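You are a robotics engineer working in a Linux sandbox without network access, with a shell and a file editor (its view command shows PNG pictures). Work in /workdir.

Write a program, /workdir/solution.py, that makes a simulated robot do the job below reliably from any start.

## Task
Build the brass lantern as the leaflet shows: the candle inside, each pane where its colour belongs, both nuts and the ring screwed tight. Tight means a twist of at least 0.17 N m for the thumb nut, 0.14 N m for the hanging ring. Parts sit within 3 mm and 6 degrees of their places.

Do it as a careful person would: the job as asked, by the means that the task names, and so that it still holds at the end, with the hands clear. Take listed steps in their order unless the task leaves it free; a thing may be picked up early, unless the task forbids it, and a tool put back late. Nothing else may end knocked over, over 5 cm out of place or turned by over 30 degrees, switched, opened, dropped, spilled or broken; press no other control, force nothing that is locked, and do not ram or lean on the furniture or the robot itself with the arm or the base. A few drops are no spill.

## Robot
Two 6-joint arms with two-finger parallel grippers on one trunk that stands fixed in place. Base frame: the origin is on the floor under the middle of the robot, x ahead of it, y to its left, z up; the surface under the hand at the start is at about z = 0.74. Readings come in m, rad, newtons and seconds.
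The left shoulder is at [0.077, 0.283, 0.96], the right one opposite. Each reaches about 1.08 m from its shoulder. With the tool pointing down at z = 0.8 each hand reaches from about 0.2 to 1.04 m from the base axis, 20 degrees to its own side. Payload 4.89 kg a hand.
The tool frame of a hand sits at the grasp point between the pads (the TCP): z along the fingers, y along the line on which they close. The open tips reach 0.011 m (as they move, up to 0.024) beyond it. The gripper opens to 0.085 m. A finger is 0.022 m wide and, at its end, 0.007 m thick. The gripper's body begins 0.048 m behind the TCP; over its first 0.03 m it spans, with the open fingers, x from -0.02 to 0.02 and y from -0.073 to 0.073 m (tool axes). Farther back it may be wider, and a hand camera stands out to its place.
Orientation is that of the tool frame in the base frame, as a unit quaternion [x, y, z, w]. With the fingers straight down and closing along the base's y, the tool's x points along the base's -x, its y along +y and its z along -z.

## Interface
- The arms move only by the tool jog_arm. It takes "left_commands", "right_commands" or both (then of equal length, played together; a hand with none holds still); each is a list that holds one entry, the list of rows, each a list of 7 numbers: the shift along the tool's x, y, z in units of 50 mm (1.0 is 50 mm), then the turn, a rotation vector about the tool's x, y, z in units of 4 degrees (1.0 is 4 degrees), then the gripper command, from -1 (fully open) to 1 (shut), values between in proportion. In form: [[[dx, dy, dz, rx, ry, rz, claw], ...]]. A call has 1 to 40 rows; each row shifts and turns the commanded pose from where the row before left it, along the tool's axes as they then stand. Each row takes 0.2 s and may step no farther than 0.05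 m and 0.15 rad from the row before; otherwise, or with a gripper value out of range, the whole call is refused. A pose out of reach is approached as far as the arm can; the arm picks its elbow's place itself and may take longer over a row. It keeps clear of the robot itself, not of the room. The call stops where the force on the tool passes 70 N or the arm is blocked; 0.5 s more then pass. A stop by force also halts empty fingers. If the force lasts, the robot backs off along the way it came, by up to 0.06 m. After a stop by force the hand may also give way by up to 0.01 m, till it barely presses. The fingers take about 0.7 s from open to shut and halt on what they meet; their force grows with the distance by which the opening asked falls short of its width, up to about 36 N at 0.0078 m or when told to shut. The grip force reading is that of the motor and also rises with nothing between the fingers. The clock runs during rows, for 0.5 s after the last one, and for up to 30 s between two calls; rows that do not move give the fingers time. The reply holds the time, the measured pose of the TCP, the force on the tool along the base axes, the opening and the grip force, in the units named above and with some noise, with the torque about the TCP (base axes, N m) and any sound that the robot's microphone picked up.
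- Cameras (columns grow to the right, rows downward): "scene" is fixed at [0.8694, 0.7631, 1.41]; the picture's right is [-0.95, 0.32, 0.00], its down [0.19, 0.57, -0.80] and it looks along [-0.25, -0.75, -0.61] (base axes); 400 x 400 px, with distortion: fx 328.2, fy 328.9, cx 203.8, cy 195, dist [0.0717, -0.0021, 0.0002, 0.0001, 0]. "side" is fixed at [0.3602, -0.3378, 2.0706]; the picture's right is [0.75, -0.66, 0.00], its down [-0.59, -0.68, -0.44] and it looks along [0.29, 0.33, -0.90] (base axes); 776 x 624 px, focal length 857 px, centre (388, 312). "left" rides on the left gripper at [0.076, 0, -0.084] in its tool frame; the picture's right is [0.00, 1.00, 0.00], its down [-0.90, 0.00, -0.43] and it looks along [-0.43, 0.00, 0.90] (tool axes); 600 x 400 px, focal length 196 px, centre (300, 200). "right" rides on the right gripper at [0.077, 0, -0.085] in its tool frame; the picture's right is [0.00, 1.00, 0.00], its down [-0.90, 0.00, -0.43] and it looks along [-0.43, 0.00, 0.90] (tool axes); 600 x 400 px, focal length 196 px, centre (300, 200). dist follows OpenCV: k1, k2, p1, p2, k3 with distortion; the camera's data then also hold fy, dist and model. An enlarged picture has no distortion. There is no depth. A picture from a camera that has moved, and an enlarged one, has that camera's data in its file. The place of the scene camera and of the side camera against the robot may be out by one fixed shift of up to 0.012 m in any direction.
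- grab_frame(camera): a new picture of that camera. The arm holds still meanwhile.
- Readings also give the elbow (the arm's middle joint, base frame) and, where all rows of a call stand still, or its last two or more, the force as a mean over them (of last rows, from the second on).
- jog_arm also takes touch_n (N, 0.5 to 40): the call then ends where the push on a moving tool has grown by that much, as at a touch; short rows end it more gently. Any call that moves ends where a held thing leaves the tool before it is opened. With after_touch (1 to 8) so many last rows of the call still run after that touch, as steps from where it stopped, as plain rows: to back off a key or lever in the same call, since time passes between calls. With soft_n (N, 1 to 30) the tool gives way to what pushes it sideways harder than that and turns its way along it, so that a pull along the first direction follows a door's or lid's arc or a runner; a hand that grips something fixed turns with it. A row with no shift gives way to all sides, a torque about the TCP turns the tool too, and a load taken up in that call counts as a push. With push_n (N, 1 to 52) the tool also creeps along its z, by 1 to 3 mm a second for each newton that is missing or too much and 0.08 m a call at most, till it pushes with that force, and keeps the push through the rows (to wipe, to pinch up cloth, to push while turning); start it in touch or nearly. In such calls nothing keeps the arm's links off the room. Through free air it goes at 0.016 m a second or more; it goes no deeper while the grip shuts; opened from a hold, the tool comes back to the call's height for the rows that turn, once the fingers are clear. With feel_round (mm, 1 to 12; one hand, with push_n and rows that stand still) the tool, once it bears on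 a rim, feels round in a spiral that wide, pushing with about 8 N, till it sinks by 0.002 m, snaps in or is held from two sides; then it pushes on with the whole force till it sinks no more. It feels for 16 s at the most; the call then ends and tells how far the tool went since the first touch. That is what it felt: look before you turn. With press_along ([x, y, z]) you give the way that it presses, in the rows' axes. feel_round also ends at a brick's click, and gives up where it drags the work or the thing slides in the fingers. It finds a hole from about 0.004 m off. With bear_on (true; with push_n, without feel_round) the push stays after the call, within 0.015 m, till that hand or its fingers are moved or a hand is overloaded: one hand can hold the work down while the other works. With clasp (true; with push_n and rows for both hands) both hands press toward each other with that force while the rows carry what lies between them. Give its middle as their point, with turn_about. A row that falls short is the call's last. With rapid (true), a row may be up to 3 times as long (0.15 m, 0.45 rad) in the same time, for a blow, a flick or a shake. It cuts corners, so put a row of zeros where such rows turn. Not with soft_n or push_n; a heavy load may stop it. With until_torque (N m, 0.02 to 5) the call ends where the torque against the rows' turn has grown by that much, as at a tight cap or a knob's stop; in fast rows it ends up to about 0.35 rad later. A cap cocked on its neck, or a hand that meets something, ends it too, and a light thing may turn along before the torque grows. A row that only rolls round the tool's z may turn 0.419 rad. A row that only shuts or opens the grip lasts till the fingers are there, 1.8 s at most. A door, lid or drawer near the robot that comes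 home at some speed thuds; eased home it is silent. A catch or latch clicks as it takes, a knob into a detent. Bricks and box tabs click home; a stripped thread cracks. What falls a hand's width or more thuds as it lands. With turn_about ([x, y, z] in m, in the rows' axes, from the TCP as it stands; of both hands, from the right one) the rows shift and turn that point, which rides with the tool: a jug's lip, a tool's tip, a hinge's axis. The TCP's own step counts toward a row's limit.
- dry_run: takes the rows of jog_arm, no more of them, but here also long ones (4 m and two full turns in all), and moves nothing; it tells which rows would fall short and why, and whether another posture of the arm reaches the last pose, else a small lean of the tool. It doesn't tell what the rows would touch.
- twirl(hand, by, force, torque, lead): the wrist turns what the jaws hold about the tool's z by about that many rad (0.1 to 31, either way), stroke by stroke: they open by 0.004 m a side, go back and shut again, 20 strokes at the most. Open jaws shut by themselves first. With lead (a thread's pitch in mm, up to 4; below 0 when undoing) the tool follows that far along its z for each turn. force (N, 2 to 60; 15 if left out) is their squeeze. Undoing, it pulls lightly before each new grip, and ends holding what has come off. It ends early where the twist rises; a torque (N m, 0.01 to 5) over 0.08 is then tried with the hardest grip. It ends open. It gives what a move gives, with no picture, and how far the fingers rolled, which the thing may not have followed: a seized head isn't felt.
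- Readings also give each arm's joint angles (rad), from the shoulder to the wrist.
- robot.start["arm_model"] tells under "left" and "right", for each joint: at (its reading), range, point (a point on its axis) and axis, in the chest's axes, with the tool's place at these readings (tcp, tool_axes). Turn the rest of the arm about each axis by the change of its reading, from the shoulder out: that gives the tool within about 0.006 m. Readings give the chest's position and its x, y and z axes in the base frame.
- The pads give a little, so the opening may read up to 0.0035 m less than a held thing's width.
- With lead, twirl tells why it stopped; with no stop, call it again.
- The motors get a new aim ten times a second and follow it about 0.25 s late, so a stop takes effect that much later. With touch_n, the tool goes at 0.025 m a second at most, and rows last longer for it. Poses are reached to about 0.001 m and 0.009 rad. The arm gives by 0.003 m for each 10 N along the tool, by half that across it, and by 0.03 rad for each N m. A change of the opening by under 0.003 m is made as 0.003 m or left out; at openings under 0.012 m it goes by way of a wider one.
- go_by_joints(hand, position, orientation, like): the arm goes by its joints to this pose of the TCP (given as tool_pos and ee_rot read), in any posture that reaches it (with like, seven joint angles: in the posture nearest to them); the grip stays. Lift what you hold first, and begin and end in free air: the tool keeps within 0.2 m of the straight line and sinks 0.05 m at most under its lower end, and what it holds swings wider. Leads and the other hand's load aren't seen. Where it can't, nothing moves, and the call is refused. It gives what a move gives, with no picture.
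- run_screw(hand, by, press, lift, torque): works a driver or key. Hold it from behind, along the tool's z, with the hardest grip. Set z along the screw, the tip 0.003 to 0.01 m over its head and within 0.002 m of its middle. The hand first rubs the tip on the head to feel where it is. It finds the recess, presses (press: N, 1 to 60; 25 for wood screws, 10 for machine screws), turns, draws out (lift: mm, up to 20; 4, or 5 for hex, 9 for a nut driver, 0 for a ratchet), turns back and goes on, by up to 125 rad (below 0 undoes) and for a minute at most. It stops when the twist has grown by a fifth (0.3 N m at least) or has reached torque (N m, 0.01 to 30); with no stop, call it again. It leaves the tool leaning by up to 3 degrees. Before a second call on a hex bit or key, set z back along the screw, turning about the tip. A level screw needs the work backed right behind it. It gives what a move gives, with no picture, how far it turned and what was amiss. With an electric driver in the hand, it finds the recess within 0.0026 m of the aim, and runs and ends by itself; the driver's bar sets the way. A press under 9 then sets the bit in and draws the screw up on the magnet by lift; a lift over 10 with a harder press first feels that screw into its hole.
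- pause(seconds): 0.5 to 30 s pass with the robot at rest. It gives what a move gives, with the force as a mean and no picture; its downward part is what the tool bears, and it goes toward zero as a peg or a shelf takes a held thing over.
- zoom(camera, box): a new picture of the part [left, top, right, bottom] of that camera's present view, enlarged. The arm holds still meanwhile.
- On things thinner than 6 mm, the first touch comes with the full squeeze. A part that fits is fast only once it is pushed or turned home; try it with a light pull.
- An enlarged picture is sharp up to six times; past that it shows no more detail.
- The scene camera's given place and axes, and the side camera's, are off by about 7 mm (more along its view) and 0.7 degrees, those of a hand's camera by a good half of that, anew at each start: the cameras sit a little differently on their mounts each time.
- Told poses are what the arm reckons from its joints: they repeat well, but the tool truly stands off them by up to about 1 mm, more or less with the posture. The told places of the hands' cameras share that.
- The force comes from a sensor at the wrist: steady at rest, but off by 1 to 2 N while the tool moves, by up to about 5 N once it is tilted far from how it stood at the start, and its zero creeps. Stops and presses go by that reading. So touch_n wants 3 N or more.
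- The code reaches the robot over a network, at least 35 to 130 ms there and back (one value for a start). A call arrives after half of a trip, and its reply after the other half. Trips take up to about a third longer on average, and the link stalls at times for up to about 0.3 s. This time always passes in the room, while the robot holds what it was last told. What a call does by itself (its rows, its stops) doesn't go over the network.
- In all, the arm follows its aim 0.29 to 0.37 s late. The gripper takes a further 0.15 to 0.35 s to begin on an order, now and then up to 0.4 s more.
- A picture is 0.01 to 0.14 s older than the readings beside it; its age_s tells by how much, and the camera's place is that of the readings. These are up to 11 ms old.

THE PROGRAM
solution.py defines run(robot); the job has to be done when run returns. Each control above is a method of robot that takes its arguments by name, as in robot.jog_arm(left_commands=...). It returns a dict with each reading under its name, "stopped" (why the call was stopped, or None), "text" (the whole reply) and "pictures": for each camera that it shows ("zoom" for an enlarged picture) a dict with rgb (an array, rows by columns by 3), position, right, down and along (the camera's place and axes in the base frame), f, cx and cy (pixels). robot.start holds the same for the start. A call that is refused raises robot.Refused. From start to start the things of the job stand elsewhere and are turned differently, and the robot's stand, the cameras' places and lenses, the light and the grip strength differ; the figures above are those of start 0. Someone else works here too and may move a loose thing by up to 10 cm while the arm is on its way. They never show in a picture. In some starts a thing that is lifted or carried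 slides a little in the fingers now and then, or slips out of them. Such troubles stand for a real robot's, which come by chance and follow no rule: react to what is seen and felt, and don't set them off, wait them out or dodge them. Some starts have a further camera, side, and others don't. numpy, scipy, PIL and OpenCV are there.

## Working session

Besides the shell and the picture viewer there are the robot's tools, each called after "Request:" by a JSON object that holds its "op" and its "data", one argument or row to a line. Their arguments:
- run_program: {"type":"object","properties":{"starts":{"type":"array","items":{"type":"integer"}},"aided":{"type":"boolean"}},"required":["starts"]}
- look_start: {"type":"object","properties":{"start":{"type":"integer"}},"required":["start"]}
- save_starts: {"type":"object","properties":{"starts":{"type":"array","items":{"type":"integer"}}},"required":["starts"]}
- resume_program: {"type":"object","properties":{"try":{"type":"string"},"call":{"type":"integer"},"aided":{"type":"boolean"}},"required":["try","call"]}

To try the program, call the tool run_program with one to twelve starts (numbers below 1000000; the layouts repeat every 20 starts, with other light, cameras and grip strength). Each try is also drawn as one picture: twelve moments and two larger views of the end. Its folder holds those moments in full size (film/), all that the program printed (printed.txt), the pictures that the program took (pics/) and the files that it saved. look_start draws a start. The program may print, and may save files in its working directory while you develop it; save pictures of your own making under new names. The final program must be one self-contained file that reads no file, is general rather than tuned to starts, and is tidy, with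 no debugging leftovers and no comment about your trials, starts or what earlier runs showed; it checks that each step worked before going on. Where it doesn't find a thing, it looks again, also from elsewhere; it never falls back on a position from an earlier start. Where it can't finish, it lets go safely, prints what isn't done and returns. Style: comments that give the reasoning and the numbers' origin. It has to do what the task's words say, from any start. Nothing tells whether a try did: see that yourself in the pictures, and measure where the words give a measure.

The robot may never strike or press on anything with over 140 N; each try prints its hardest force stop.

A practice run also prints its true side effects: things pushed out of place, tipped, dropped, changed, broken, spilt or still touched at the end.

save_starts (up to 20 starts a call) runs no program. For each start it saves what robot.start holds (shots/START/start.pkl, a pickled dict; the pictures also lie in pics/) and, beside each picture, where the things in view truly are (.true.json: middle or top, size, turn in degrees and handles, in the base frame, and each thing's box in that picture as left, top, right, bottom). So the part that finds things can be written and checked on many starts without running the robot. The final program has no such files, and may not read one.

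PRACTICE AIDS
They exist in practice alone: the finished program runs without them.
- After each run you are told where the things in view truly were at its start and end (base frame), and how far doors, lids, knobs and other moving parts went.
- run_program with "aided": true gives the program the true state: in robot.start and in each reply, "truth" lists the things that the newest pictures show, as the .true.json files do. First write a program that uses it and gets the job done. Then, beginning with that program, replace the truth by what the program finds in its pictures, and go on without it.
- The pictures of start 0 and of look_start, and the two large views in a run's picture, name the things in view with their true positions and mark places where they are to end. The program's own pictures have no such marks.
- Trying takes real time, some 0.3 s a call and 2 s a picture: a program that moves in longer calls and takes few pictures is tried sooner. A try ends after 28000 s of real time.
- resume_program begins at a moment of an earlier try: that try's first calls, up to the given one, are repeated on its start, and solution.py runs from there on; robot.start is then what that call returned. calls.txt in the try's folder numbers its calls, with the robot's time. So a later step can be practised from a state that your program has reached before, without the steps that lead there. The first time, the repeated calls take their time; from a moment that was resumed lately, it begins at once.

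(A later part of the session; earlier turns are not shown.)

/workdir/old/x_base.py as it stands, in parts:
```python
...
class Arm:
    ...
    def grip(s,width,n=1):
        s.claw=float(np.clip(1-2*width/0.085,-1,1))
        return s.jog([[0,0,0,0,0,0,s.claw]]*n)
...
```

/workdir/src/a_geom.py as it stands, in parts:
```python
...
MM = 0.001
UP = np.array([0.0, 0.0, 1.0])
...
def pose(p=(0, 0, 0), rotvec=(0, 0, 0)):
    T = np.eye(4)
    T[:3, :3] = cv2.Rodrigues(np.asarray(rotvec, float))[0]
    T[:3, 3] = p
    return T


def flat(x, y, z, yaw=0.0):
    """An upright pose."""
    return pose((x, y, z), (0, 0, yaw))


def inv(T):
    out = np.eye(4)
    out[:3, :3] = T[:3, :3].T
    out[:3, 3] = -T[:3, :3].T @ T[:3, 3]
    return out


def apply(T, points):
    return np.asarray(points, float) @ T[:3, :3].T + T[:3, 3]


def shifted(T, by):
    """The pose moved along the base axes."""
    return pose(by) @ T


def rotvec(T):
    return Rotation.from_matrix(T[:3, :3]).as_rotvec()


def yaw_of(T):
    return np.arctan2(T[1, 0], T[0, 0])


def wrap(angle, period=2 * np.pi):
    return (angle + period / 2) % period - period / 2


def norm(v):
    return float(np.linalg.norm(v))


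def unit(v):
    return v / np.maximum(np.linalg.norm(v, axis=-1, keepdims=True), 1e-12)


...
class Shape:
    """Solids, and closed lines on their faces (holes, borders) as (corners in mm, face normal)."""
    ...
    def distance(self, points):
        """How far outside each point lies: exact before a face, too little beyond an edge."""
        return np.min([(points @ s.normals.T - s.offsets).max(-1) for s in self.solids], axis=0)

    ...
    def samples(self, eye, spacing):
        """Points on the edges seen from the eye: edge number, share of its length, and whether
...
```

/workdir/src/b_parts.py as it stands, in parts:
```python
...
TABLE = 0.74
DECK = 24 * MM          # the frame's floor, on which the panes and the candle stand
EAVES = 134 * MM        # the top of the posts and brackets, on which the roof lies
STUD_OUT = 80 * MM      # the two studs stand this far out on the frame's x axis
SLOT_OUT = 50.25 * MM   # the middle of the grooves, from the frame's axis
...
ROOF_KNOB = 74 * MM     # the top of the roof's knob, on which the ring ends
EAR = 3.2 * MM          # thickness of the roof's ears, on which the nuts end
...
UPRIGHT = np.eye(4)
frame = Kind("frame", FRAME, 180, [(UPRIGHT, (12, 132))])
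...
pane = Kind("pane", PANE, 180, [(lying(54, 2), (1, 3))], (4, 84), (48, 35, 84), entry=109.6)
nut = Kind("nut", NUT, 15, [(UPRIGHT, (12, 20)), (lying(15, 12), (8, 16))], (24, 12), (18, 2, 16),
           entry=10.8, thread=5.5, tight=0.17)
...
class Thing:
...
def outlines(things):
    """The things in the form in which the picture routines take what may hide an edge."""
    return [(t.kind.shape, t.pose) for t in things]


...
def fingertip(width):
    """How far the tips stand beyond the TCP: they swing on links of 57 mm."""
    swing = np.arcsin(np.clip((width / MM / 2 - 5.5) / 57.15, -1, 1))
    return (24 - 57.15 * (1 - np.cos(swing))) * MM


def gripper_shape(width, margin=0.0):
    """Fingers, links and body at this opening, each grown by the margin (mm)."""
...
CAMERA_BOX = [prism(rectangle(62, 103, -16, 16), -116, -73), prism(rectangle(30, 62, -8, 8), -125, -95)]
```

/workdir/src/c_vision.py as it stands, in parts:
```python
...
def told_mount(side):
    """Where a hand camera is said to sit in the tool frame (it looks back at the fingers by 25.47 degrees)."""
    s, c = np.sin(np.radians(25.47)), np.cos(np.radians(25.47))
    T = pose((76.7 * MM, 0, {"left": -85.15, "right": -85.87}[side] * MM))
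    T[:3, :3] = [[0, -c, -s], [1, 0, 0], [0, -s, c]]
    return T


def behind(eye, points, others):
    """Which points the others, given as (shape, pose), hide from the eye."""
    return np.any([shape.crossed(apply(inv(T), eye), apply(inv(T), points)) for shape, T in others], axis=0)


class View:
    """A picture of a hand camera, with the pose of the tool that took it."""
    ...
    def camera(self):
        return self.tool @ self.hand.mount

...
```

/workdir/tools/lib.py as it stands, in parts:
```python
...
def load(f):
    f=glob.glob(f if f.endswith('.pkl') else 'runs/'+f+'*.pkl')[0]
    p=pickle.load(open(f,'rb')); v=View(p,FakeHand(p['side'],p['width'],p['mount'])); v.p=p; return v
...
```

View /workdir/v/cl.png

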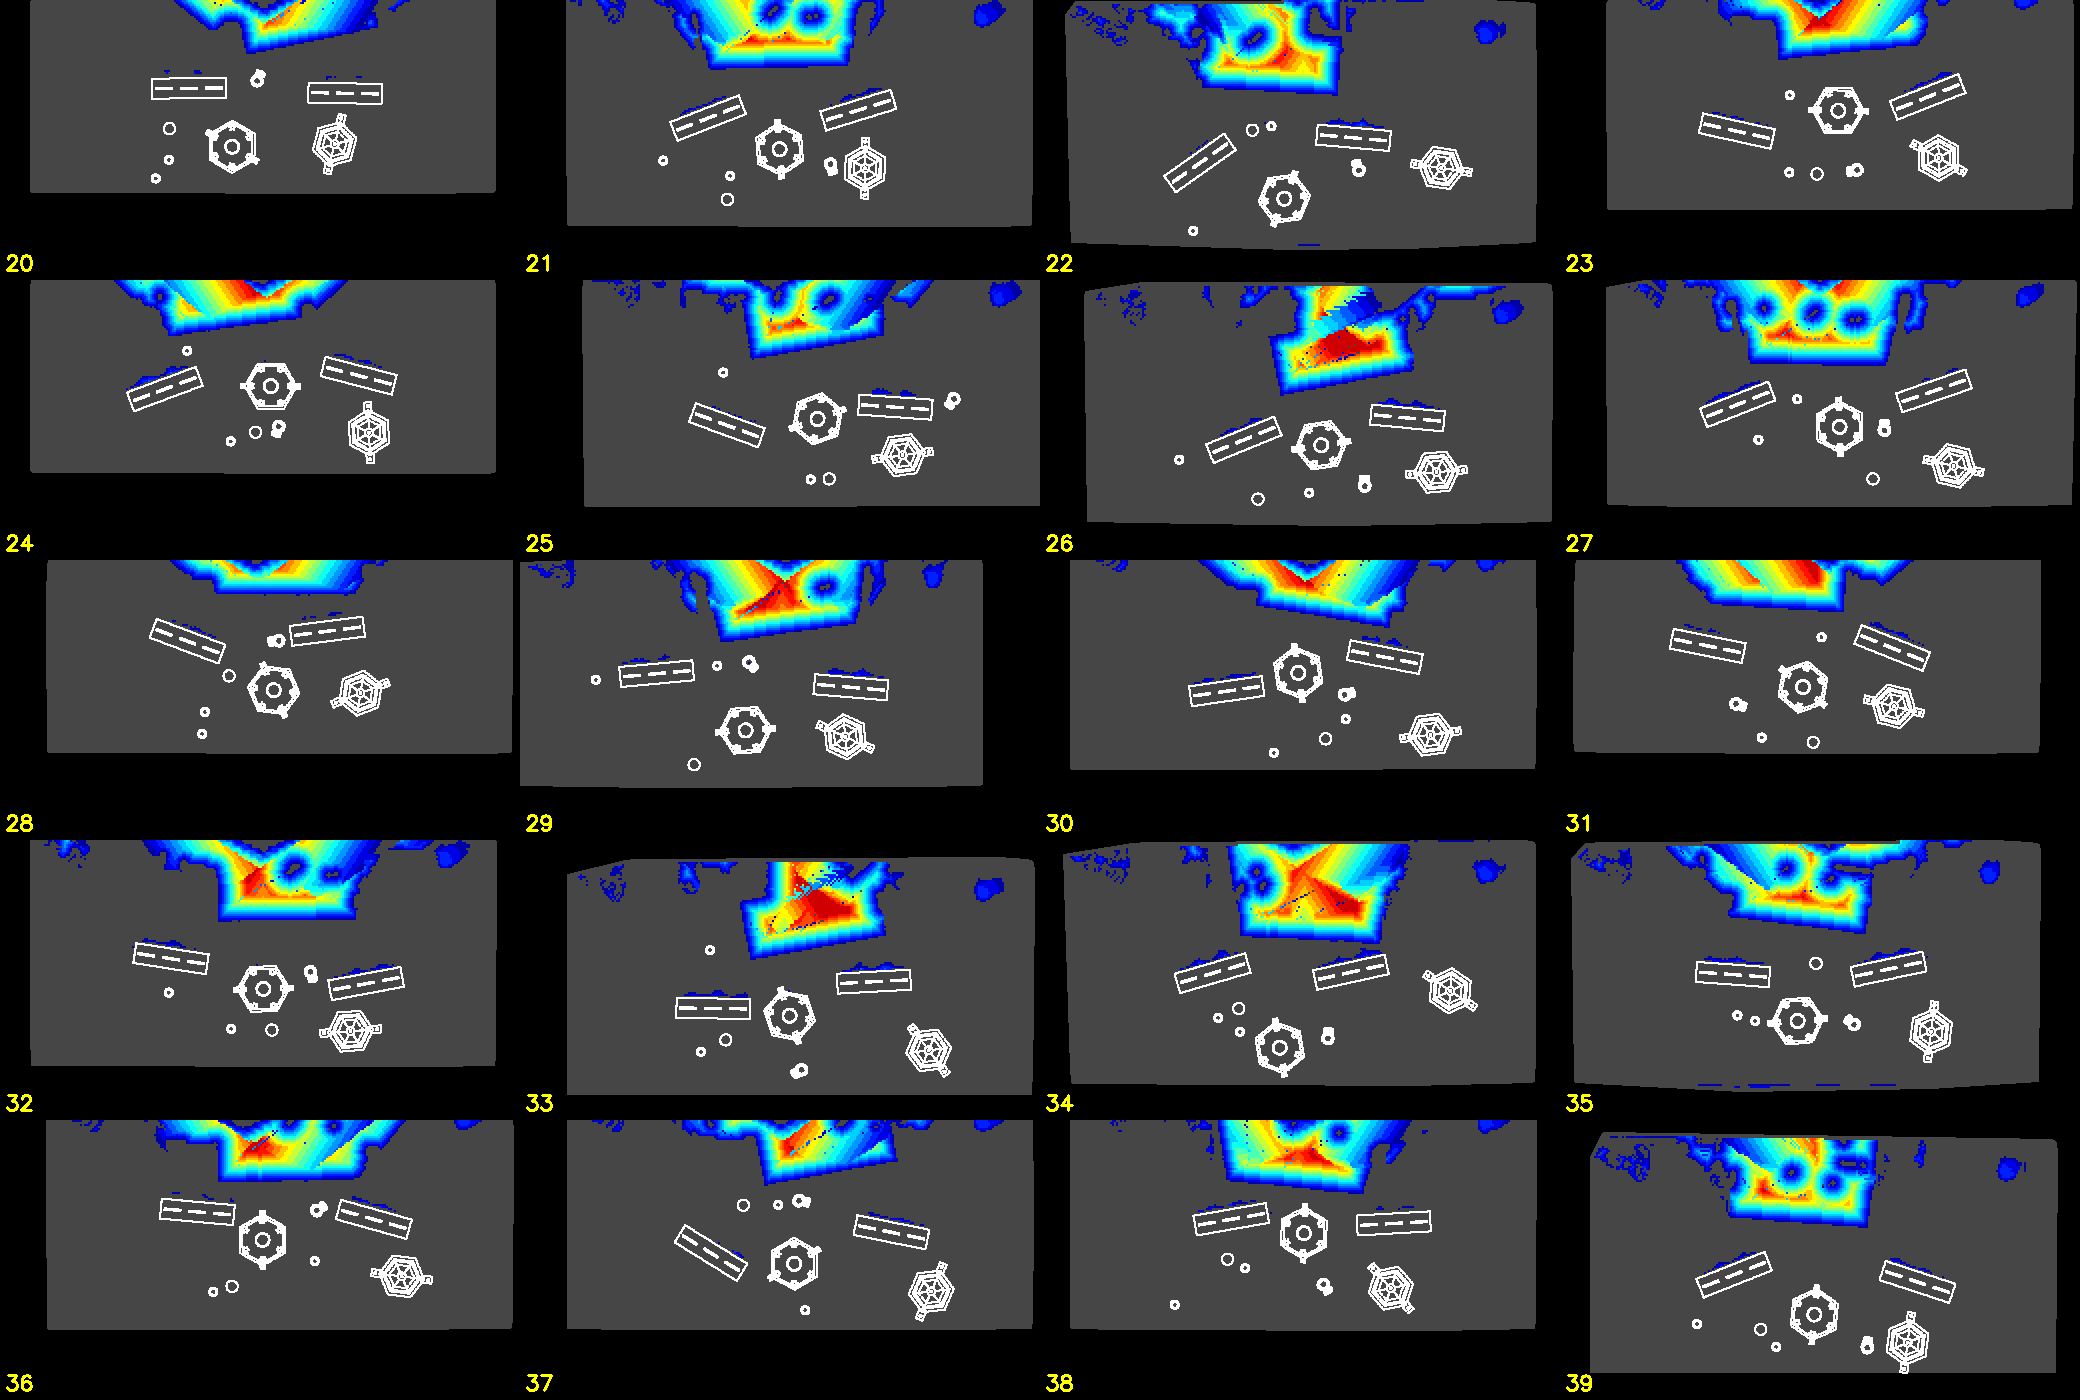

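```bash
cd /workdir; cat > src/d_hand.py <<'E'


# ---------------------------------------------------------------- the arms

DOWN = pose(rotvec=(0, np.pi, 0))
FULL_OPEN = 0.085
STRETCH = 0.803     # of the 0.817 m that upper arm and forearm span when straight
ROLL = 2.8          # the last joint ends at 3.05 rad
CRUISE = 1.06       # with the TCP this high, the fingers and what they hold clear the lantern by 4 cm
NO_WAY = 100.0      # the cost of what can't be done


class Trouble(Exception):
    """A step did not work."""


def hanging(p, yaw=0.0, lean=0.0):
    """The fingers pointing down, leaning about the line on which they close. At yaw 0 the camera
    is on the robot's side."""
    return flat(*p, yaw) @ DOWN @ pose(rotvec=(0, lean, 0))


def raised(T, by):
    return shifted(T, by * UP)


def backed(T, by):
    """The tool drawn back along its fingers."""
    return T @ pose((0, 0, -by))


class Arm:
    """What an arm can reach and the room that it needs. The lengths are those of the robot's arm model."""

    def __init__(self, side):
        self.side = side
        self.sign = 1 if side == "left" else -1
        self.base = np.array([0.06, 0.42 * self.sign, 0.96])    # where the first two axes meet

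    def joints(self, T):
        """For this pose of the tool: the three joints of the wrist, from the hand back, seen from the base."""
        wrist = T[:3, 3] - 0.242 * T[:3, 2] - self.base
        bearing = np.arctan2(wrist[1], wrist[0]) + self.sign * np.arcsin(min(0.134 / norm(wrist[:2]), 1))
        across = np.array([-np.sin(bearing), np.cos(bearing), 0])
        knee = wrist - 0.1 * unit(np.cross(T[:3, 2], across))
        return wrist, knee, knee + self.sign * 0.134 * across

    def posture(self, T):
        """The arm's bearing, the span of upper arm and forearm, and the last joint's angle."""
        wrist, knee, span = self.joints(T)
        x, y, _ = (knee - wrist) @ T[:3, :3]
        return np.arctan2(span[1], span[0]), norm(span), np.arctan2(y, x)

    def strain(self, T):
        """The cost of a pose: about 1 each for full stretch, a wrist near its end, and 10 cm on the
        other arm's side, where the arm's own trunk and the other arm leave it little room."""
        _, span, roll = self.posture(T)
        beyond = -self.sign * T[1, 3]
        if not 0.33 < span <= STRETCH or abs(roll) > ROLL or beyond > 0.22:
            return NO_WAY
        return max(span - 0.77, 0) / 0.03 + (roll / 2.4) ** 2 + max(beyond, 0) / 0.1

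    def drawn_in(self, T):
        """The pose, brought as much nearer to the shoulder as reach asks."""
        while self.posture(T)[1] > STRETCH:
            T = shifted(T, 0.003 * unit((self.base - T[:3, 3]) * [1, 1, 0]))
        return T

    def way_up(self, T):
        """Poses from T up to cruising height, as straight as reach allows."""
        rise = CRUISE - T[2, 3]
        steps = int(np.ceil(rise / 0.04))
        return [T] + [self.drawn_in(raised(T, rise * (i + 1) / steps)) for i in range(steps)]

    def clearance(self, T, width, points):
        """The least gap between these points and the gripper, its camera, the wrist and the forearm
        (rods of 45 mm radius), at T and on the way down to it."""
        gripper, gaps = Shape(gripper_shape(width).solids + CAMERA_BOX), [0.05]
        for U in self.way_up(T)[:4]:
            near = apply(inv(U), points)
            near = near[(np.abs(near - [0.02, 0, -0.1]) < [0.11, 0.1, 0.15]).all(1)]
            gaps.append(gripper.distance(near).min(initial=1))
        wrist, knee, span = self.joints(T)
        along = (0.425 ** 2 - 0.392 ** 2 + norm(span) ** 2) / (2 * norm(span))
        elbow = along * unit(span) + np.sqrt(0.425 ** 2 - along ** 2) * unit(np.cross(np.cross(span, UP), span))
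        for a, b in ((wrist, knee), (knee, span), (span, elbow)):
            away = points - self.base - a
            foot = np.clip(away @ (b - a) / norm(b - a) ** 2, 0, 1)[:, None] * (b - a)
            gaps.append(np.linalg.norm(away - foot, axis=1).min(initial=1) - 0.045)
        return min(gaps)

    def easiest(self, poses, width, rise, points):
        """Of these poses, from each of which the tool has to go straight up by `rise`, the one that
        costs least, as (cost, index). Each 4 mm that a gap falls short of 15 mm costs 1."""
        best = (NO_WAY, 0)
        for cost, i in sorted((max(self.strain(T), self.strain(raised(T, rise))), i) for i, T in enumerate(poses)):
            if cost >= best[0]:
                break
            gap = self.clearance(poses[i], width, points)
            if gap > 0.002:
                best = min(best, (cost + max(0.015 - gap, 0) / 0.004, i))
        return best

    def between(self, A, B, step):
        """Poses from A to B. Lean and yaw change evenly, the yaw the way round that the wrist allows."""
        ends = []
        for T in (A, B):
            axis = np.cross(-UP, T[:3, 2])
            lean = unit(axis) * np.arctan2(norm(axis), -T[2, 2])
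            bearing, _, roll = self.posture(T)
            yaw = bearing + roll + wrap(yaw_of(pose(rotvec=-lean) @ T @ DOWN) - bearing - roll)
            ends.append(np.r_[T[:3, 3], lean, yaw])
        change = ends[1] - ends[0]
        n = int(np.ceil(max(norm(change[:3]) / step, (norm(change[3:6]) + abs(change[6])) / 0.14, 1e-6)))
        states = [ends[0] + change * (i + 1) / n for i in range(n)]
        return [pose(s[:3], s[3:6]) @ flat(0, 0, 0, s[6]) @ DOWN for s in states]


class Hand(Arm):
    """An arm's motions, its fingers and its camera."""

    def __init__(self, robot, side):
        super().__init__(side)
        self.robot = robot
        self.mount = told_mount(side)
        self.claw = -1.0
        self.thing = None       # what the fingers hold
        self.held = None        # its pose in the tool frame
        self.note(robot.start)
        self.aim = self.pose    # the commanded pose, from which rows count

    def note(self, reply):
        self.pose = pose(reply[self.side + "_tool_pos"], Rotation.from_quat(reply[self.side + "_ee_rot"]).as_rotvec())
        self.torque = np.array(reply[self.side + "_torque"])
        self.width = reply[self.side + "_gripper_width"]
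        return reply

    def play(self, poses, **options):
        """Runs through the poses, one a row. Tells why it stopped, or None."""
        for first in range(0, len(poses), 40):
            rows = []
            for T in poses[first:first + 40]:
                step = inv(self.aim) @ T
                rows.append([*np.r_[step[:3, 3] / 0.05, np.degrees(rotvec(step)) / 4].round(6).tolist(), self.claw])
                self.aim = T
            reply = self.note(self.robot.jog_arm(**{self.side + "_commands": [rows]}, **options))
            stopped = reply["stopped"] or ("out of reach" if "short by" in reply["text"] else None)
            if stopped:
                self.aim = self.pose
                return stopped
        return None

    def move(self, *goals, step=0.048, rest=2, **options):
        """Goes through the goals and rests for some rows, since the arm follows its aim late."""
        poses = [self.aim]
        for goal in goals:
            poses += self.between(poses[-1], goal, step)
        return self.play(poses[1:] + poses[-1:] * rest, **options)

    def go(self, *goals, **options):
        """A move through free air, which must not be stopped."""
        stopped = self.move(*goals, **options)
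        if stopped:
            raise Trouble(f"the {self.side} hand was stopped: {stopped}")

    def creep(self, *goals):
        """A slow move close to things, which ends at the first touch."""
        self.go(*goals, step=0.005, touch_n=4)

    def travel(self, goal):
        """Up to cruising height, across, and down to the goal."""
        self.go(*self.way_up(self.aim)[1:], *self.way_up(goal)[::-1])

    def rise(self):
        self.go(*self.way_up(self.aim))

    def park(self):
        """Out of the other arm's way, over the near edge of the table."""
        place = hanging((0.45, 0.52 * self.sign, CRUISE))
        if norm((place - self.aim)[:3, 3]) > 0.02:
            self.travel(place)

    def open(self, width):
        claw = float(np.clip(1 - 2 * width / FULL_OPEN, -1, 1))
        if claw != self.claw:
            self.claw = claw
            self.play([self.aim])

    def shut(self, width):
        """Closes on something that should be this wide. The pads give by up to 3.5 mm."""
        self.open(0.0)
        if not max(width - 0.005, 0.001) < self.width < width + 0.003:
            raise Trouble(f"the {self.side} hand closed to {self.width / MM:.1f} mm instead of {width / MM:.0f} mm")

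    def let_go(self, width):
        self.open(width)
        self.thing = None

    def look(self, points=None):
        """A picture, enlarged so that these points just fit in (it is sharp up to six times)."""
        if points is None:
            picture = self.robot.grab_frame(camera=self.side)["pictures"][self.side]
        else:
            p = apply(inv(self.aim @ self.mount), points)
            uv = 196 * p[:, :2] / np.maximum(p[:, 2:], 0.02) + [300, 200]
            low, high = uv.min(0) - 8, uv.max(0) + 8
            half = np.clip(np.ceil(((high - low) / [6, 4]).max()), 17, 100) * np.array([3, 2])
            middle = np.clip(np.rint((low + high) / 2), half, [600, 400] - half)
            box = [int(c) for c in (*(middle - half), *(middle + half))]
            picture = self.robot.zoom(camera=self.side, box=box)["pictures"]["zoom"]
        view = View(picture, self)
        # The picture tells the tool's pose more finely than the joint readings. The arm ends each move
        # some 0.4 mm off its aim, now this way, now that, so half of the difference is taken as lasting.
        off = inv(self.aim) @ view.tool
        self.aim = self.aim @ pose(off[:3, 3] / 2, rotvec(off) / 2)
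        return view
E
cat > src/f_plan.py <<'E'


# ---------------------------------------------------------------- choosing hands and grasps

LEANS = np.radians([0, 8, -8, 15, -15, 22, -22])
APPROACH = 0.024    # the fingers come down this much wider than the thing
RELEASE = 0.012     # and let it go by this much, which the posts and the candle leave room for
HOVER = 0.005       # a part is lined up this far above where it first meets the lantern


def first(option):
    return option[0]


def grasp(point, yaw, lean, lowest, width):
    """The tool pose whose fingers' middle line runs through the point, with the lowest corner of
    their tips (22 mm wide) at the given height once they have closed to this width."""
    beyond = (point[2] - lowest - 0.011 * abs(np.sin(lean))) / np.cos(lean)
    return hanging(point, yaw, lean) @ pose((0, 0, beyond - fingertip(width)))


def upright_grasp(kind, yaw=0.0, lean=0.0, tips=None):
    """In the part's own frame. A leaning finger crosses the part's axis 10 mm above its tip."""
    tips = kind.grip[1] if tips is None else tips
    return grasp((0, 0, tips + 0.01), yaw, lean, tips, kind.grip[0])


def grasps(thing):
    """The ways to take a thing as it rests, each as its cost and the tool's pose in the thing's frame."""
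    kind = thing.kind
    for lean in LEANS:
        cost = abs(lean) / 0.2
        if thing.upright:
            # The roof's knob is round, so the fingers can close on it from any side.
            for yaw in np.radians(np.arange(0, 180, 30) if kind is roof else [0]):
                yield cost, upright_grasp(kind, yaw, lean)
        elif kind is not pane or lean == 0:
            # Across the thing, with the tips 3 mm off the table; a pane is only 4 mm thick.
            point, lowest = apply(thing.pose, (0, 0, kind.side_grip[1])), TABLE + (0.0005 if kind is pane else 0.003)
            for side in (1, -1):
                yield cost, inv(thing.pose) @ grasp(point, yaw_of(thing.pose) + side * np.pi / 2, lean, lowest, thing.width)


def meeting(giver, taker, kind, G):
    """For handing over a thing that was taken lying with the grasp G: the cost, the thing's pose and
    the taker's grasp. The hands lean alike, each to its own side, well above the lantern."""
    width, _, tips = kind.side_grip
    lean = np.arccos(-G[2, 2]) / 2
    tilted = pose((0.5, 0, 1.1), (-taker.sign * lean, 0, 0)) @ pose((0, 0, -tips))
    T = min((tilted @ flat(0, 0, 0, a) for a in (0, np.pi)), key=lambda T: (T @ G)[2, 2])
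    fingers = apply(G, Shape(gripper_shape(width).solids + CAMERA_BOX).wire)
    options = []
    for yaw in (0, np.pi):
        K = upright_grasp(kind, yaw, tips=tips)
        gap = min(Shape(gripper_shape(w).solids + CAMERA_BOX).distance(apply(inv(K), fingers)).min()
                  for w in (kind.grip[0], kind.grip[0] + APPROACH))
        cost = giver.strain(T @ G) + taker.strain(T @ K) + max(0.015 - gap, 0) / 0.004
        options.append((cost if gap > 0.002 else NO_WAY, T, K))
    return min(options, key=first)


class Scene:
    """Where everything is believed to be, and the choices that follow from it."""

    def __init__(self, hands):
        self.hands = hands
        self.lantern = None                 # the frame; once the roof is on, the two as one
        self.built = []                     # the other parts in it, as (part, pose in the frame)
        self.loose = []                     # racks and parts on the table
        self.clutter = np.zeros((0, 3))
        self.inland = None

    def other(self, hand):
        return self.hands[hand is self.hands[0]]

    def fitted(self):
        return [Thing(part.kind, self.lantern.pose @ place) for part, place in self.built]

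    def things(self, but=None):
        return [t for t in [self.lantern, *self.fitted(), *self.loose] if t is not but]

    def obstacles(self, but=None):
        return np.vstack([self.clutter] + [apply(t.pose, t.kind.shape.wire) for t in self.things(but)])

    def choose(self, thing, onward):
        """The cheapest way to take the thing, as (cost, hand, grasp); onward(hand, grasp, obstacles)
        is the cost of what is then to be done with it. A pane leaves its rack after 18 mm."""
        best, points = (NO_WAY, None, None), self.obstacles(but=thing)
        turns = thing.kind.turns if thing.upright else [UPRIGHT]
        for cost, G in grasps(thing):
            for hand in self.hands:
                if cost < best[0]:
                    taking, i = hand.easiest([thing.pose @ turn @ G for turn in turns], thing.width + APPROACH, 0.025, points)
                    if cost + taking < best[0]:
                        best = min(best, (cost + taking + onward(hand, G, points), hand, turns[i] @ G), key=first)
        return best

    def placing(self, hand, kind, G, place, points):
        """The cost of putting a part, held with the grasp G, into this place of the lantern, and
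        the place in that one of its alike turns which suits the hand best. A thread takes any turn."""
        places = [place @ turn for turn in (nut if kind.thread else kind).turns]
        cost, i = hand.easiest([self.lantern.pose @ p @ G for p in places], kind.grip[0] + RELEASE,
                               kind.entry + HOVER + 0.01, points)
        return cost, places[i]

    def free_spot(self, thing):
        """A place on the table that both hands reach, with room round it for the gripper."""
        cells = (np.abs(PLAN - (0.6, 0)) < (0.18, 0.19)).all(-1) & (self.inland > thing.kind.shape.radius + 0.02)
        spots, points = PLAN[::5, ::5][cells[::5, ::5]], self.obstacles(but=thing)[:, :2]
        room = np.array([np.linalg.norm(points - spot, axis=1).min() for spot in spots])
        best = (np.minimum(room, 0.12) - 0.1 * np.linalg.norm(spots - (0.58, 0), axis=1)).argmax()
        if room[best] < thing.kind.shape.radius + 0.01:
            raise Trouble(f"there is no room to set the {thing} down")
        return flat(*spots[best], TABLE)

    def setting(self, hand, kind, G, spot, points):
        """As placing, for a spot on the table."""
        poses = [spot @ turn for turn in nut.turns]
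        cost, i = hand.easiest([T @ G for T in poses], kind.grip[0] + APPROACH, 0.025, points)
        return cost, poses[i]

    def watch_post(self, hand, thing, worker):
        """The pose from which the idle hand's camera sees most of the thing, across the sight of
        the working hand, whose tool is at `worker`. From 0.36 m away the two grippers stay apart."""
        shape, points = thing.kind.shape, self.obstacles()
        target = np.r_[thing.middle[:2], max(thing.middle[2], TABLE + 0.1)]
        hiding = outlines(self.things()) + [(gripper_shape(thing.width), worker)]
        options = []
        for bearing in np.radians(np.arange(60, 136, 15)):
            T = hanging((0, 0, 0), hand.sign * (bearing - np.pi), np.radians(-40))
            sight = T[:3, :3] @ [-np.sin(0.26), 0, np.cos(0.26)]    # past the fingers
            eye = target - 0.36 * sight
            T = hand.drawn_in(shifted(T, eye - (T @ hand.mount)[:3, 3]))
            if hand.strain(T) < NO_WAY and hand.clearance(T, FULL_OPEN, points) > 0.03:
                edge, share, outer = shape.samples(apply(inv(thing.pose), eye), 0.002)
                seen = np.sum(outer & ~behind(eye, apply(thing.pose, shape.point(edge, share)), hiding))
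                across = abs(np.cross(unit(sight * [1, 1, 0]), unit(worker[:3, 0] * [1, 1, 0]))[2])
                options.append((-seen * (0.5 + across) / (4 + hand.strain(T)), T))
        if not options:
            raise Trouble(f"the {hand.side} hand finds no place to watch from")
        return min(options, key=first)[1]

    def strokes(self, hand, part, lean):
        """The longest run of tool poses, 15 degrees apart, in which the hand can turn the part
        clockwise, and how many of them come before one that fits the part as it stands."""
        kind, points = part.kind, self.obstacles(but=part)
        G = upright_grasp(kind, 0, lean, kind.grip[1] + kind.thread)
        poses = [part.pose @ turn @ G for turn in nut.turns[:1] + nut.turns[:0:-1]]
        good = [hand.strain(T) < NO_WAY and hand.clearance(T, kind.grip[0] + RELEASE, points) > 0.002 for T in poses]
        lengths = [(good[i:] + good[:i] + [False]).index(False) for i in range(len(poses))]
        start = int(np.argmax(lengths))
        return (poses[start:] + poses[:start])[:lengths[start]], -start % round(np.degrees(kind.period) / 15)
E
cat > /tmp/p.py <<'E'
exec(open('/workdir/tools/lib.py').read())
import sys
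K={k.name:k for k in(frame,rack,roof,candle,pane,nut,ring)}
class H(Arm):
    def __init__(s,side): super().__init__(side); s.mount=told_mount(side)
def slot(d): return flat(0,0,0,np.radians(d))@flat(SLOT_OUT,0,DECK,np.pi/2)
STEPS=[(candle,None,[flat(0,0,DECK)])]+[(pane,c,[slot(a),slot(a+180)]) for c,a in(('red',30),('green',90),('blue',150))]+[(roof,None,[flat(0,0,EAVES)]),(nut,None,[flat(x,0,EAVES+EAR) for x in(STUD_OUT,-STUD_OUT)]),(ring,None,[flat(0,0,EAVES+ROOF_KNOB)])]
def lean(T): return np.degrees(np.arcsin(T[2,0]))
def simulate(s,disturb=None):
    things,cl,inland=pickle.load(open(f'/tmp/world{s}.pkl','rb'))
    sc=Scene([H('left'),H('right')]); T=[Thing(K[n],U,c) for n,U,c in things]; sc.lantern=T[0]; sc.loose=T[1:]; sc.clutter=cl; sc.inland=inland
    out=[]; t0=time.time()
    for kind,colour,places in STEPS:
        places=list(places); n=0
        while places:
            n+=1
            if n>6: out.append('LOOP'); break
            parts=[t for t in sc.loose if t.kind is kind and t.colour==colour]
            ly=[t for t in parts if not t.upright]
            if ly:
                t=ly[0]; c,h,G=sc.choose(t,lambda h,G,p:meeting(h,sc.other(h),kind,G)[0])
                if h is None: out.append('NOLYING'); break
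                _,M,Kk=meeting(h,sc.other(h),kind,G); out.append(f'lying {h.side[0]}{c:.1f}/{lean(t.pose@G):.0f} gap{h.clearance(t.pose@G,t.width+APPROACH,sc.obstacles(t))*1000:.0f}')
                c,t.pose=sc.setting(sc.other(h),kind,Kk,sc.free_spot(t),sc.obstacles(t)); out.append(f'set{c:.1f}{t.pose[:2,3]}'); continue
            tab={(i,j):sc.choose(t,lambda h,G,p:sc.placing(h,kind,G,P,p)[0]) for i,t in enumerate(parts) for j,P in enumerate(places)}
            pairs=min((list(zip(range(len(parts)),o)) for o in permutations(range(len(places)))),key=lambda ps:sum(tab[p][0] for p in ps))
            i,j=min(pairs,key=lambda p:tab[p][0]); c,h,G=tab[i,j]; t=parts[i]
            if h is None:
                if kind is pane: out.append('NOPANE'); break
                spot=sc.free_spot(t); c,h,G=sc.choose(t,lambda h,G,p:sc.setting(h,kind,G,spot,p)[0])
                if h is None: out.append('NOMOVE'); break
                t.pose=sc.setting(h,kind,G,spot,sc.obstacles(t))[1]; out.append(f'move {kind.name}{c:.1f}'); continue
            sc.loose.remove(t); _,P=sc.placing(h,kind,G,places.pop(j),sc.obstacles())
            U=raised(sc.lantern.pose@P,kind.entry+HOVER); w=sc.watch_post(sc.other(h),Thing(kind,U),U@G)
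            out.append(f'{kind.name[0]}:{h.side[0]}{c:.1f}'+(f'/{lean(G):.0f}' if abs(lean(G))>1 else '')+f'w{abs(np.degrees(np.arctan2(-w[1,2],-w[0,2]))):.0f}')
            if kind.thread:
                part=Thing(kind,sc.lantern.pose@P)
                out.append('['+' '.join(f'{hh.side[0]}'+','.join(str(len(sc.strokes(hh,part,l)[0])) for l in LEANS[:1 if len(sc.strokes(hh,part,0)[0])>12 else 5]) for hh in sc.hands)+']')
            if kind is roof: sc.lantern.kind=roofed_frame
            else: sc.built.append((t,P))
    print(s,' '.join(out),f'{time.time()-t0:.0f}s',flush=True)
for s in map(int,sys.argv[1:]): simulate(s)
E
export OMP_NUM_THREADS=1 OPENBLAS_NUM_THREADS=1
python3 /tmp/p.py 20 21 22 23 24 25 26 27 28 29 > /tmp/o1 2>&1 & python3 /tmp/p.py 30 31 32 33 34 35 36 37 38 39 > /tmp/o2 2>&1; wait; cat /tmp/o1 /tmp/o2
```

```text
20 c:l2.1w90 p:l1.8w90 p:r2.6w105 p:l2.0w75 p:r3.6w135 p:l1.9w135 p:r3.3w60 r:l1.8w90 n:l0.6w90 [l22 r0,0,2,3,8] n:l0.7w60 [l21 r21] lying l3.6/-8 gap25 set0.0[ 0.62 -0.06] r:l3.0w90 [l21 r21] 16s
21 c:l2.1w90 p:l1.7w135 p:r2.4w60 p:l1.7w90 p:r1.8w105 p:l1.9w60 p:r2.1w135 r:r0.6w120 n:l0.5w120 [l22 r22] n:l0.5w135 [l21 r21] lying r2.0/-0 gap36 set0.6[ 0.53 -0.06] r:l2.9w135 [l22 r22] 17s
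22 c:l2.1w105 p:l1.8w135 p:l2.1w135 p:l1.6w120 p:r2.4w75 p:l1.7w60 p:r2.3w135 r:r1.1w120 n:l0.7w90 [l21 r22] n:l2.1/15w135 [l21 r22] lying r2.6/-0 gap13 set1.1[ 0.57 -0.1 ] r:l3.4w90 [l21 r21] 18s
23 c:l2.1w120 p:l1.8w90 p:r2.6w120 p:l1.9w135 p:r6.0/-22w135 p:r1.7w90 p:l2.6w120 r:r0.7/-8w120 n:l0.7w135 [l21 r0,4,10,4,11] n:r2.2w135 [l0,5,11,5,11 r21] lying l2.4/-0 gap50 set0.0[0.59 0.  ] r:r2.9/-8w105 [l21 r22] 19s
24 c:l2.1w120 p:l1.8w90 p:r3.3/-8w120 p:r2.4w135 p:l6.3/-22w135 p:r2.0w90 p:l2.6w120 r:r1.3/-8w120 n:l0.7w135 [l21 r0,0,3,3,8] n:r2.1w135 [l0,5,11,5,11 r21] lying l2.0/-0 gap19 set0.0[0.62 0.  ] r:l3.1/-8w135 [l21 r0,4,9,5,11] 16s
25 c:r2.1w75 p:r1.8w135 p:l2.2w75 p:r2.2w60 p:l2.4w135 p:r1.8w90 p:l1.8w105 r:r0.0w135 n:l0.6w120 [l21 r22] n:r0.7w75 [l22 r22] lying r3.0/-0 gap11 set0.0[0.54 0.03] r:r2.8w135 [l21 r21] 20s
26 c:l2.2w105 p:r1.7w135 p:l1.8w60 p:l1.8w135 p:r2.1w135 p:l1.5w120 p:r1.8w75 r:r0.0w120 n:l0.6w135 [l21 r22] n:r1.0w135 [l22 r22] lying r2.2/-0 gap31 set0.0[0.45 0.  ] r:l2.4w120 [l21 r21] 19s
27 c:r2.1w90 p:l1.7w135 p:r2.0w60 p:r1.6w105 p:l1.7w90 p:r1.7w135 p:l2.0w60 r:r0.2w135 n:l0.5w135 [l22 r21] n:l0.6w135 [l21 r22] lying r3.8/-0 gap9 set0.9[ 0.51 -0.09] r:r2.5w120 [l21 r22] 16s
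28 c:l2.1w120 p:l1.6w135 NOPANE p:l1.7w75 p:r2.8w120 p:l1.9w135 p:r5.6/-15w135 r:r0.3w135 n:l0.5w105 [l22 r0,5,11,5,12] n:l0.7w105 [l21 r21] NOLYING 10s
29 c:l2.1w120 p:l1.8w75 p:l2.5w75 p:l2.0w135 p:r3.4w135 p:l1.8w105 p:r3.0w75 r:l1.4w105 n:l0.6w135 [l22 r21] n:l0.7w135 [l22 r0,0,0,0,0] lying l2.1/-0 gap23 set0.0[ 0.57 -0.04] r:l3.0w105 [l21 r21] 17s
30 c:l2.3w75 p:l2.2w135 p:r2.3w75 p:l1.8w90 p:r2.8w105 p:l2.0w60 p:r5.4/-15w135 r:r1.7/-8w135 n:r1.0w135 [l21 r21] n:l1.6/-8w120 [l0,5,11,5,11 r0,0,0,0,2] lying r2.4/-0 gap32 set0.0[0.59 0.  ] r:l2.3w135 [l22 r0,4,9,4,10] 18s
31 c:l2.1w105 p:l1.6w105 p:r4.0/-8w90 p:l1.8w75 p:r4.2/-8w135 p:l1.8w135 p:r2.8w60 r:l1.7w135 n:l0.6w90 [l21 r0,0,0,1,3] n:l2.2/-8w75 [l22 r22] lying l2.2/-0 gap48 set0.0[ 0.62 -0.06] r:l2.9w105 [l21 r0,5,11,5,11] 20s
32 c:l2.4w120 p:l1.8w75 p:r1.8w120 p:l1.9w135 p:r2.3w135 p:l1.7w120 p:r1.9w75 r:r0.5w120 n:l0.7w135 [l21 r21] n:l0.9w135 [l21 r21] NOLYING 16s
33 c:l2.1w135 p:l1.8w135 p:r1.9w60 p:r1.7w120 p:l1.8w75 p:l2.0w135 p:r2.1w135 r:r0.4w105 n:l0.5w120 [l22 r22] n:l0.6w120 [l21 r21] lying l2.0/-0 gap29 set0.0[ 0.51 -0.13] r:r2.6w135 [l21 r22] 16s
34 c:l2.1w75 p:l1.7w135 p:l1.8w135 p:l1.7w90 p:r2.5w105 p:l2.0w60 p:r2.8w135 r:r1.4w120 n:l0.5w120 [l21 r21] n:l1.3w120 [l22 r21] lying r2.3/-0 gap16 set0.8[ 0.57 -0.07] r:l3.0w135 [l21 r21] 20s
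35 c:l2.1w120 p:l1.8w75 p:l2.4w60 p:l1.9w135 p:r3.1w135 p:l1.8w120 p:r2.7w75 r:r1.4w135 n:l0.7w135 [l21 r22] n:l3.5/-22w120 [l21 r22] lying l3.6/-0 gap11 set0.0[ 0.57 -0.09] r:l3.3w105 [l22 r21] 30s
36 c:l2.1w90 p:l2.1w135 p:r2.2w75 p:l1.7w105 p:r1.8w105 p:r2.6w135 p:l3.0w60 r:r1.3/-8w135 n:r1.0w135 [l22 r21] n:l1.5w135 [l21 r0,0,1,3,7] lying r4.1/-0 gap8 set0.0[0.57 0.  ] r:l2.3w105 [l21 r22] 18s
37 c:l2.1w90 p:r1.7w135 p:l1.9w60 p:l1.6w135 p:r2.1w60 p:l1.6w105 p:r1.7w105 r:r0.3w90 n:r0.7w75 [l21 r21] n:l1.3w135 [l21 r21] lying r3.7/-15 gap27 set1.1[ 0.56 -0.1 ] r:r2.6w135 [l22 r22] 16s
38 c:l2.1w90 p:r2.3w75 p:l2.7w135 p:l1.7w105 p:r2.3w90 p:l1.9w75 p:r4.3/-8w135 r:r1.4/-8w120 n:l0.5w135 [l21 r21] n:l2.0/-8w105 [l0,4,10,4,10 r0,0,0,3,6] lying r2.0/-0 gap50 set0.0[0.59 0.  ] r:l2.4w105 [l21 r0,5,11,5,11] 15s
39 c:l2.1w90 p:l1.7w135 p:r2.4w60 p:l1.7w105 p:r1.9w90 p:l1.9w60 p:r2.1w135 r:r0.8w120 n:l0.5w135 [l21 r22] n:l0.5w135 [l22 r21] lying r2.3/-0 gap45 set1.2[ 0.53 -0.12] r:r3.3w135 [l21 r22] 17s
```

```bash
cd /workdir; cat > /tmp/p2.py <<'E'
src=open('/tmp/p.py').read().split('for s in map')[0]; exec(src)
def world(s):
    things,cl,inland=pickle.load(open(f'/tmp/world{s}.pkl','rb'))
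    sc=Scene([H('left'),H('right')]); T=[Thing(K[n],U,c) for n,U,c in things]; sc.lantern=T[0]; sc.loose=T[1:]; sc.clutter=cl; sc.inland=inland; return sc
if __name__=='__main__':
  sc=world(28)
  for t in sc.loose:
    if t.colour=='red':
        print('pane',t.pose[:2,3])
        for h in sc.hands:
          for c,G in grasps(t):
            print(h.side,round(lean(G)),'take',[(round(h.posture(t.pose@tn@G)[1]*1000),round(h.posture(t.pose@tn@G)[2],1)) for tn in pane.turns],'place',[[(round(h.posture(raised(sc.lantern.pose@slot(a)@tn@G,.125))[1]*1000),round(h.posture(sc.lantern.pose@slot(a)@tn@G)[2],1)) for tn in pane.turns] for a in(30,210)])
  for s in (28,32):
    sc=world(s); t=[t for t in sc.loose if t.kind is ring][0]
    for stage in(0,1):
      if stage:
        sc.loose=[x for x in sc.loose if x.kind in(rack,ring)]; sc.lantern.kind=roofed_frame; sc.built=[(Thing(nut,None),flat(x,0,EAVES+EAR)) for x in(.08,-.08)]
      for h in sc.hands:
        print(s,stage,h.side,[(round(lean(t.pose@G)),round(h.posture(t.pose@G)[1]*1000),round(h.clearance(t.pose@G,.05,sc.obstacles(t))*1000) if h.posture(t.pose@G)[1]<.81 else None,round(meeting(h,sc.other(h),ring,G)[0],1)) for c,G in grasps(t)])
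E
python3 /tmp/p2.py | sed 's/np.float64//g; s/[()]//g'
```

```text
pane [0.89 0.27]
left 0 take [748, 1.2, 748, -1.9] place [[747, 2.8, 747, -0.3], [736, -0.2, 736, 2.9]]
left 8 take [756, 1.2, 741, -1.9] place [[709, 2.8, 785, -0.3], [775, -0.2, 698, 2.9]]
left -8 take [741, 1.3, 756, -2.0] place [[785, 2.8, 709, -0.4], [698, -0.2, 775, 2.9]]
left 15 take [764, 1.1, 736, -1.8] place [[676, 2.8, 818, -0.3], [809, -0.2, 664, 2.9]]
left -15 take [736, 1.3, 764, -2.0] place [[818, 2.8, 676, -0.4], [664, -0.2, 809, 2.9]]
left 22 take [773, 1.1, 732, -1.8] place [[644, 2.8, 851, -0.3], [842, -0.2, 631, 2.9]]
left -22 take [732, 1.3, 773, -2.1] place [[851, 2.9, 644, -0.4], [631, -0.2, 842, 3.0]]
right 0 take [986, 0.6, 986, -2.5] place [[800, 2.1, 800, -1.1], [711, -1.0, 711, 2.1]]
right 8 take [1020, 0.6, 954, -2.5] place [[787, 2.0, 814, -1.0], [727, -1.0, 697, 2.1]]
right -8 take [954, 0.7, 1020, -2.5] place [[814, 2.1, 787, -1.1], [697, -1.1, 727, 2.2]]
right 15 take [1049, 0.6, 927, -2.5] place [[776, 2.0, 827, -1.0], [742, -0.9, 684, 2.1]]
right -15 take [927, 0.7, 1049, -2.6] place [[827, 2.1, 776, -1.1], [684, -1.1, 742, 2.2]]
right 22 take [1079, 0.6, 902, -2.5] place [[765, 2.0, 840, -0.9], [756, -0.9, 672, 2.0]]
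right -22 take [902, 0.7, 1079, -2.6] place [[840, 2.2, 765, -1.2], [672, -1.1, 756, 2.3]]
pane [ 0.91 -0.07]
left 0 take [886, 2.1, 886, -1.1] place [[747, 2.8, 747, -0.3], [736, -0.2, 736, 2.9]]
left 8 take [864, 2.1, 910, -1.0] place [[709, 2.8, 785, -0.3], [775, -0.2, 698, 2.9]]
left -8 take [910, 2.1, 864, -1.1] place [[785, 2.8, 709, -0.4], [698, -0.2, 775, 2.9]]
left 15 take [846, 2.0, 930, -1.0] place [[676, 2.8, 818, -0.3], [809, -0.2, 664, 2.9]]
left -15 take [930, 2.2, 846, -1.1] place [[818, 2.8, 676, -0.4], [664, -0.2, 809, 2.9]]
left 22 take [828, 2.0, 951, -0.9] place [[644, 2.8, 851, -0.3], [842, -0.2, 631, 2.9]]
left -22 take [951, 2.2, 828, -1.1] place [[851, 2.9, 644, -0.4], [631, -0.2, 842, 3.0]]
right 0 take [824, 1.5, 824, -1.7] place [[800, 2.1, 800, -1.1], [711, -1.0, 711, 2.1]]
right 8 take [834, 1.4, 815, -1.6] place [[787, 2.0, 814, -1.0], [727, -1.0, 697, 2.1]]
right -8 take [815, 1.5, 834, -1.7] place [[814, 2.1, 787, -1.1], [697, -1.1, 727, 2.2]]
right 15 take [844, 1.4, 808, -1.6] place [[776, 2.0, 827, -1.0], [742, -0.9, 684, 2.1]]
right -15 take [808, 1.5, 844, -1.8] place [[827, 2.1, 776, -1.1], [684, -1.1, 742, 2.2]]
right 22 take [853, 1.3, 802, -1.6] place [[765, 2.0, 840, -0.9], [756, -0.9, 672, 2.0]]
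right -22 take [802, 1.6, 853, -1.8] place [[840, 2.2, 765, -1.2], [672, -1.1, 756, 2.3]]
28 0 left [0, 812, None, 2.2, 0, 812, None, 2.0, 8, 793, -4, 2.3, 8, 832, None, 1.9, -8, 832, None, 2.2, -8, 793, -2, 2.0, 15, 777, -7, 2.2, 15, 851, None, 2.3, -15, 851, None, 2.6, -15, 777, -7, 2.0, 22, 762, -7, 2.1, 22, 870, None, 2.8, -22, 870, None, 3.1, -22, 762, -7, 1.9]
28 0 right [0, 836, None, 2.2, 0, 836, None, 2.0, 8, 849, None, 2.3, 8, 824, None, 1.9, -8, 824, None, 2.2, -8, 849, None, 2.0, 15, 862, None, 2.2, 15, 814, None, 2.3, -15, 814, None, 2.6, -15, 862, None, 2.0, 22, 875, None, 2.1, 22, 805, -15, 2.8, -22, 805, -9, 3.1, -22, 875, None, 1.9]
28 1 left [0, 812, None, 2.2, 0, 812, None, 2.0, 8, 793, -4, 2.3, 8, 832, None, 1.9, -8, 832, None, 2.2, -8, 793, -4, 2.0, 15, 777, -8, 2.2, 15, 851, None, 2.3, -15, 851, None, 2.6, -15, 777, -8, 2.0, 22, 762, -9, 2.1, 22, 870, None, 2.8, -22, 870, None, 3.1, -22, 762, -9, 1.9]
28 1 right [0, 836, None, 2.2, 0, 836, None, 2.0, 8, 849, None, 2.3, 8, 824, None, 1.9, -8, 824, None, 2.2, -8, 849, None, 2.0, 15, 862, None, 2.2, 15, 814, None, 2.3, -15, 814, None, 2.6, -15, 862, None, 2.0, 22, 875, None, 2.1, 22, 805, 12, 2.8, -22, 805, 12, 3.1, -22, 875, None, 1.9]
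32 0 left [0, 730, -2, 2.2, 0, 730, -2, 2.0, 8, 710, -1, 2.3, 8, 752, -2, 1.9, -8, 752, -2, 2.2, -8, 710, -1, 2.0, 15, 694, 1, 2.2, 15, 772, 4, 2.3, -15, 772, 4, 2.6, -15, 694, 1, 2.0, 22, 679, -3, 2.1, 22, 794, 7, 2.8, -22, 794, 7, 3.1, -22, 679, -3, 1.9]
32 0 right [0, 619, -2, 2.2, 0, 619, -2, 2.0, 8, 583, -1, 2.3, 8, 657, -2, 1.9, -8, 657, -2, 2.2, -8, 583, -1, 2.0, 15, 554, 1, 2.2, 15, 691, 4, 2.3, -15, 691, 4, 2.6, -15, 554, 1, 2.0, 22, 527, -3, 2.1, 22, 725, 7, 2.8, -22, 725, 7, 3.1, -22, 527, -3, 1.9]
32 1 left [0, 730, -6, 2.2, 0, 730, -6, 2.0, 8, 710, -4, 2.3, 8, 752, -6, 1.9, -8, 752, -6, 2.2, -8, 710, -4, 2.0, 15, 694, -2, 2.2, 15, 772, 1, 2.3, -15, 772, 1, 2.6, -15, 694, -2, 2.0, 22, 679, 2, 2.1, 22, 794, 1, 2.8, -22, 794, 1, 3.1, -22, 679, 2, 1.9]
32 1 right [0, 619, -6, 2.2, 0, 619, -6, 2.0, 8, 583, -4, 2.3, 8, 657, -6, 1.9, -8, 657, -6, 2.2, -8, 583, -4, 2.0, 15, 554, -2, 2.2, 15, 691, 1, 2.3, -15, 691, 1, 2.6, -15, 554, -2, 2.0, 22, 527, 2, 2.1, 22, 725, 1, 2.8, -22, 725, 1, 3.1, -22, 527, 2, 1.9]
```

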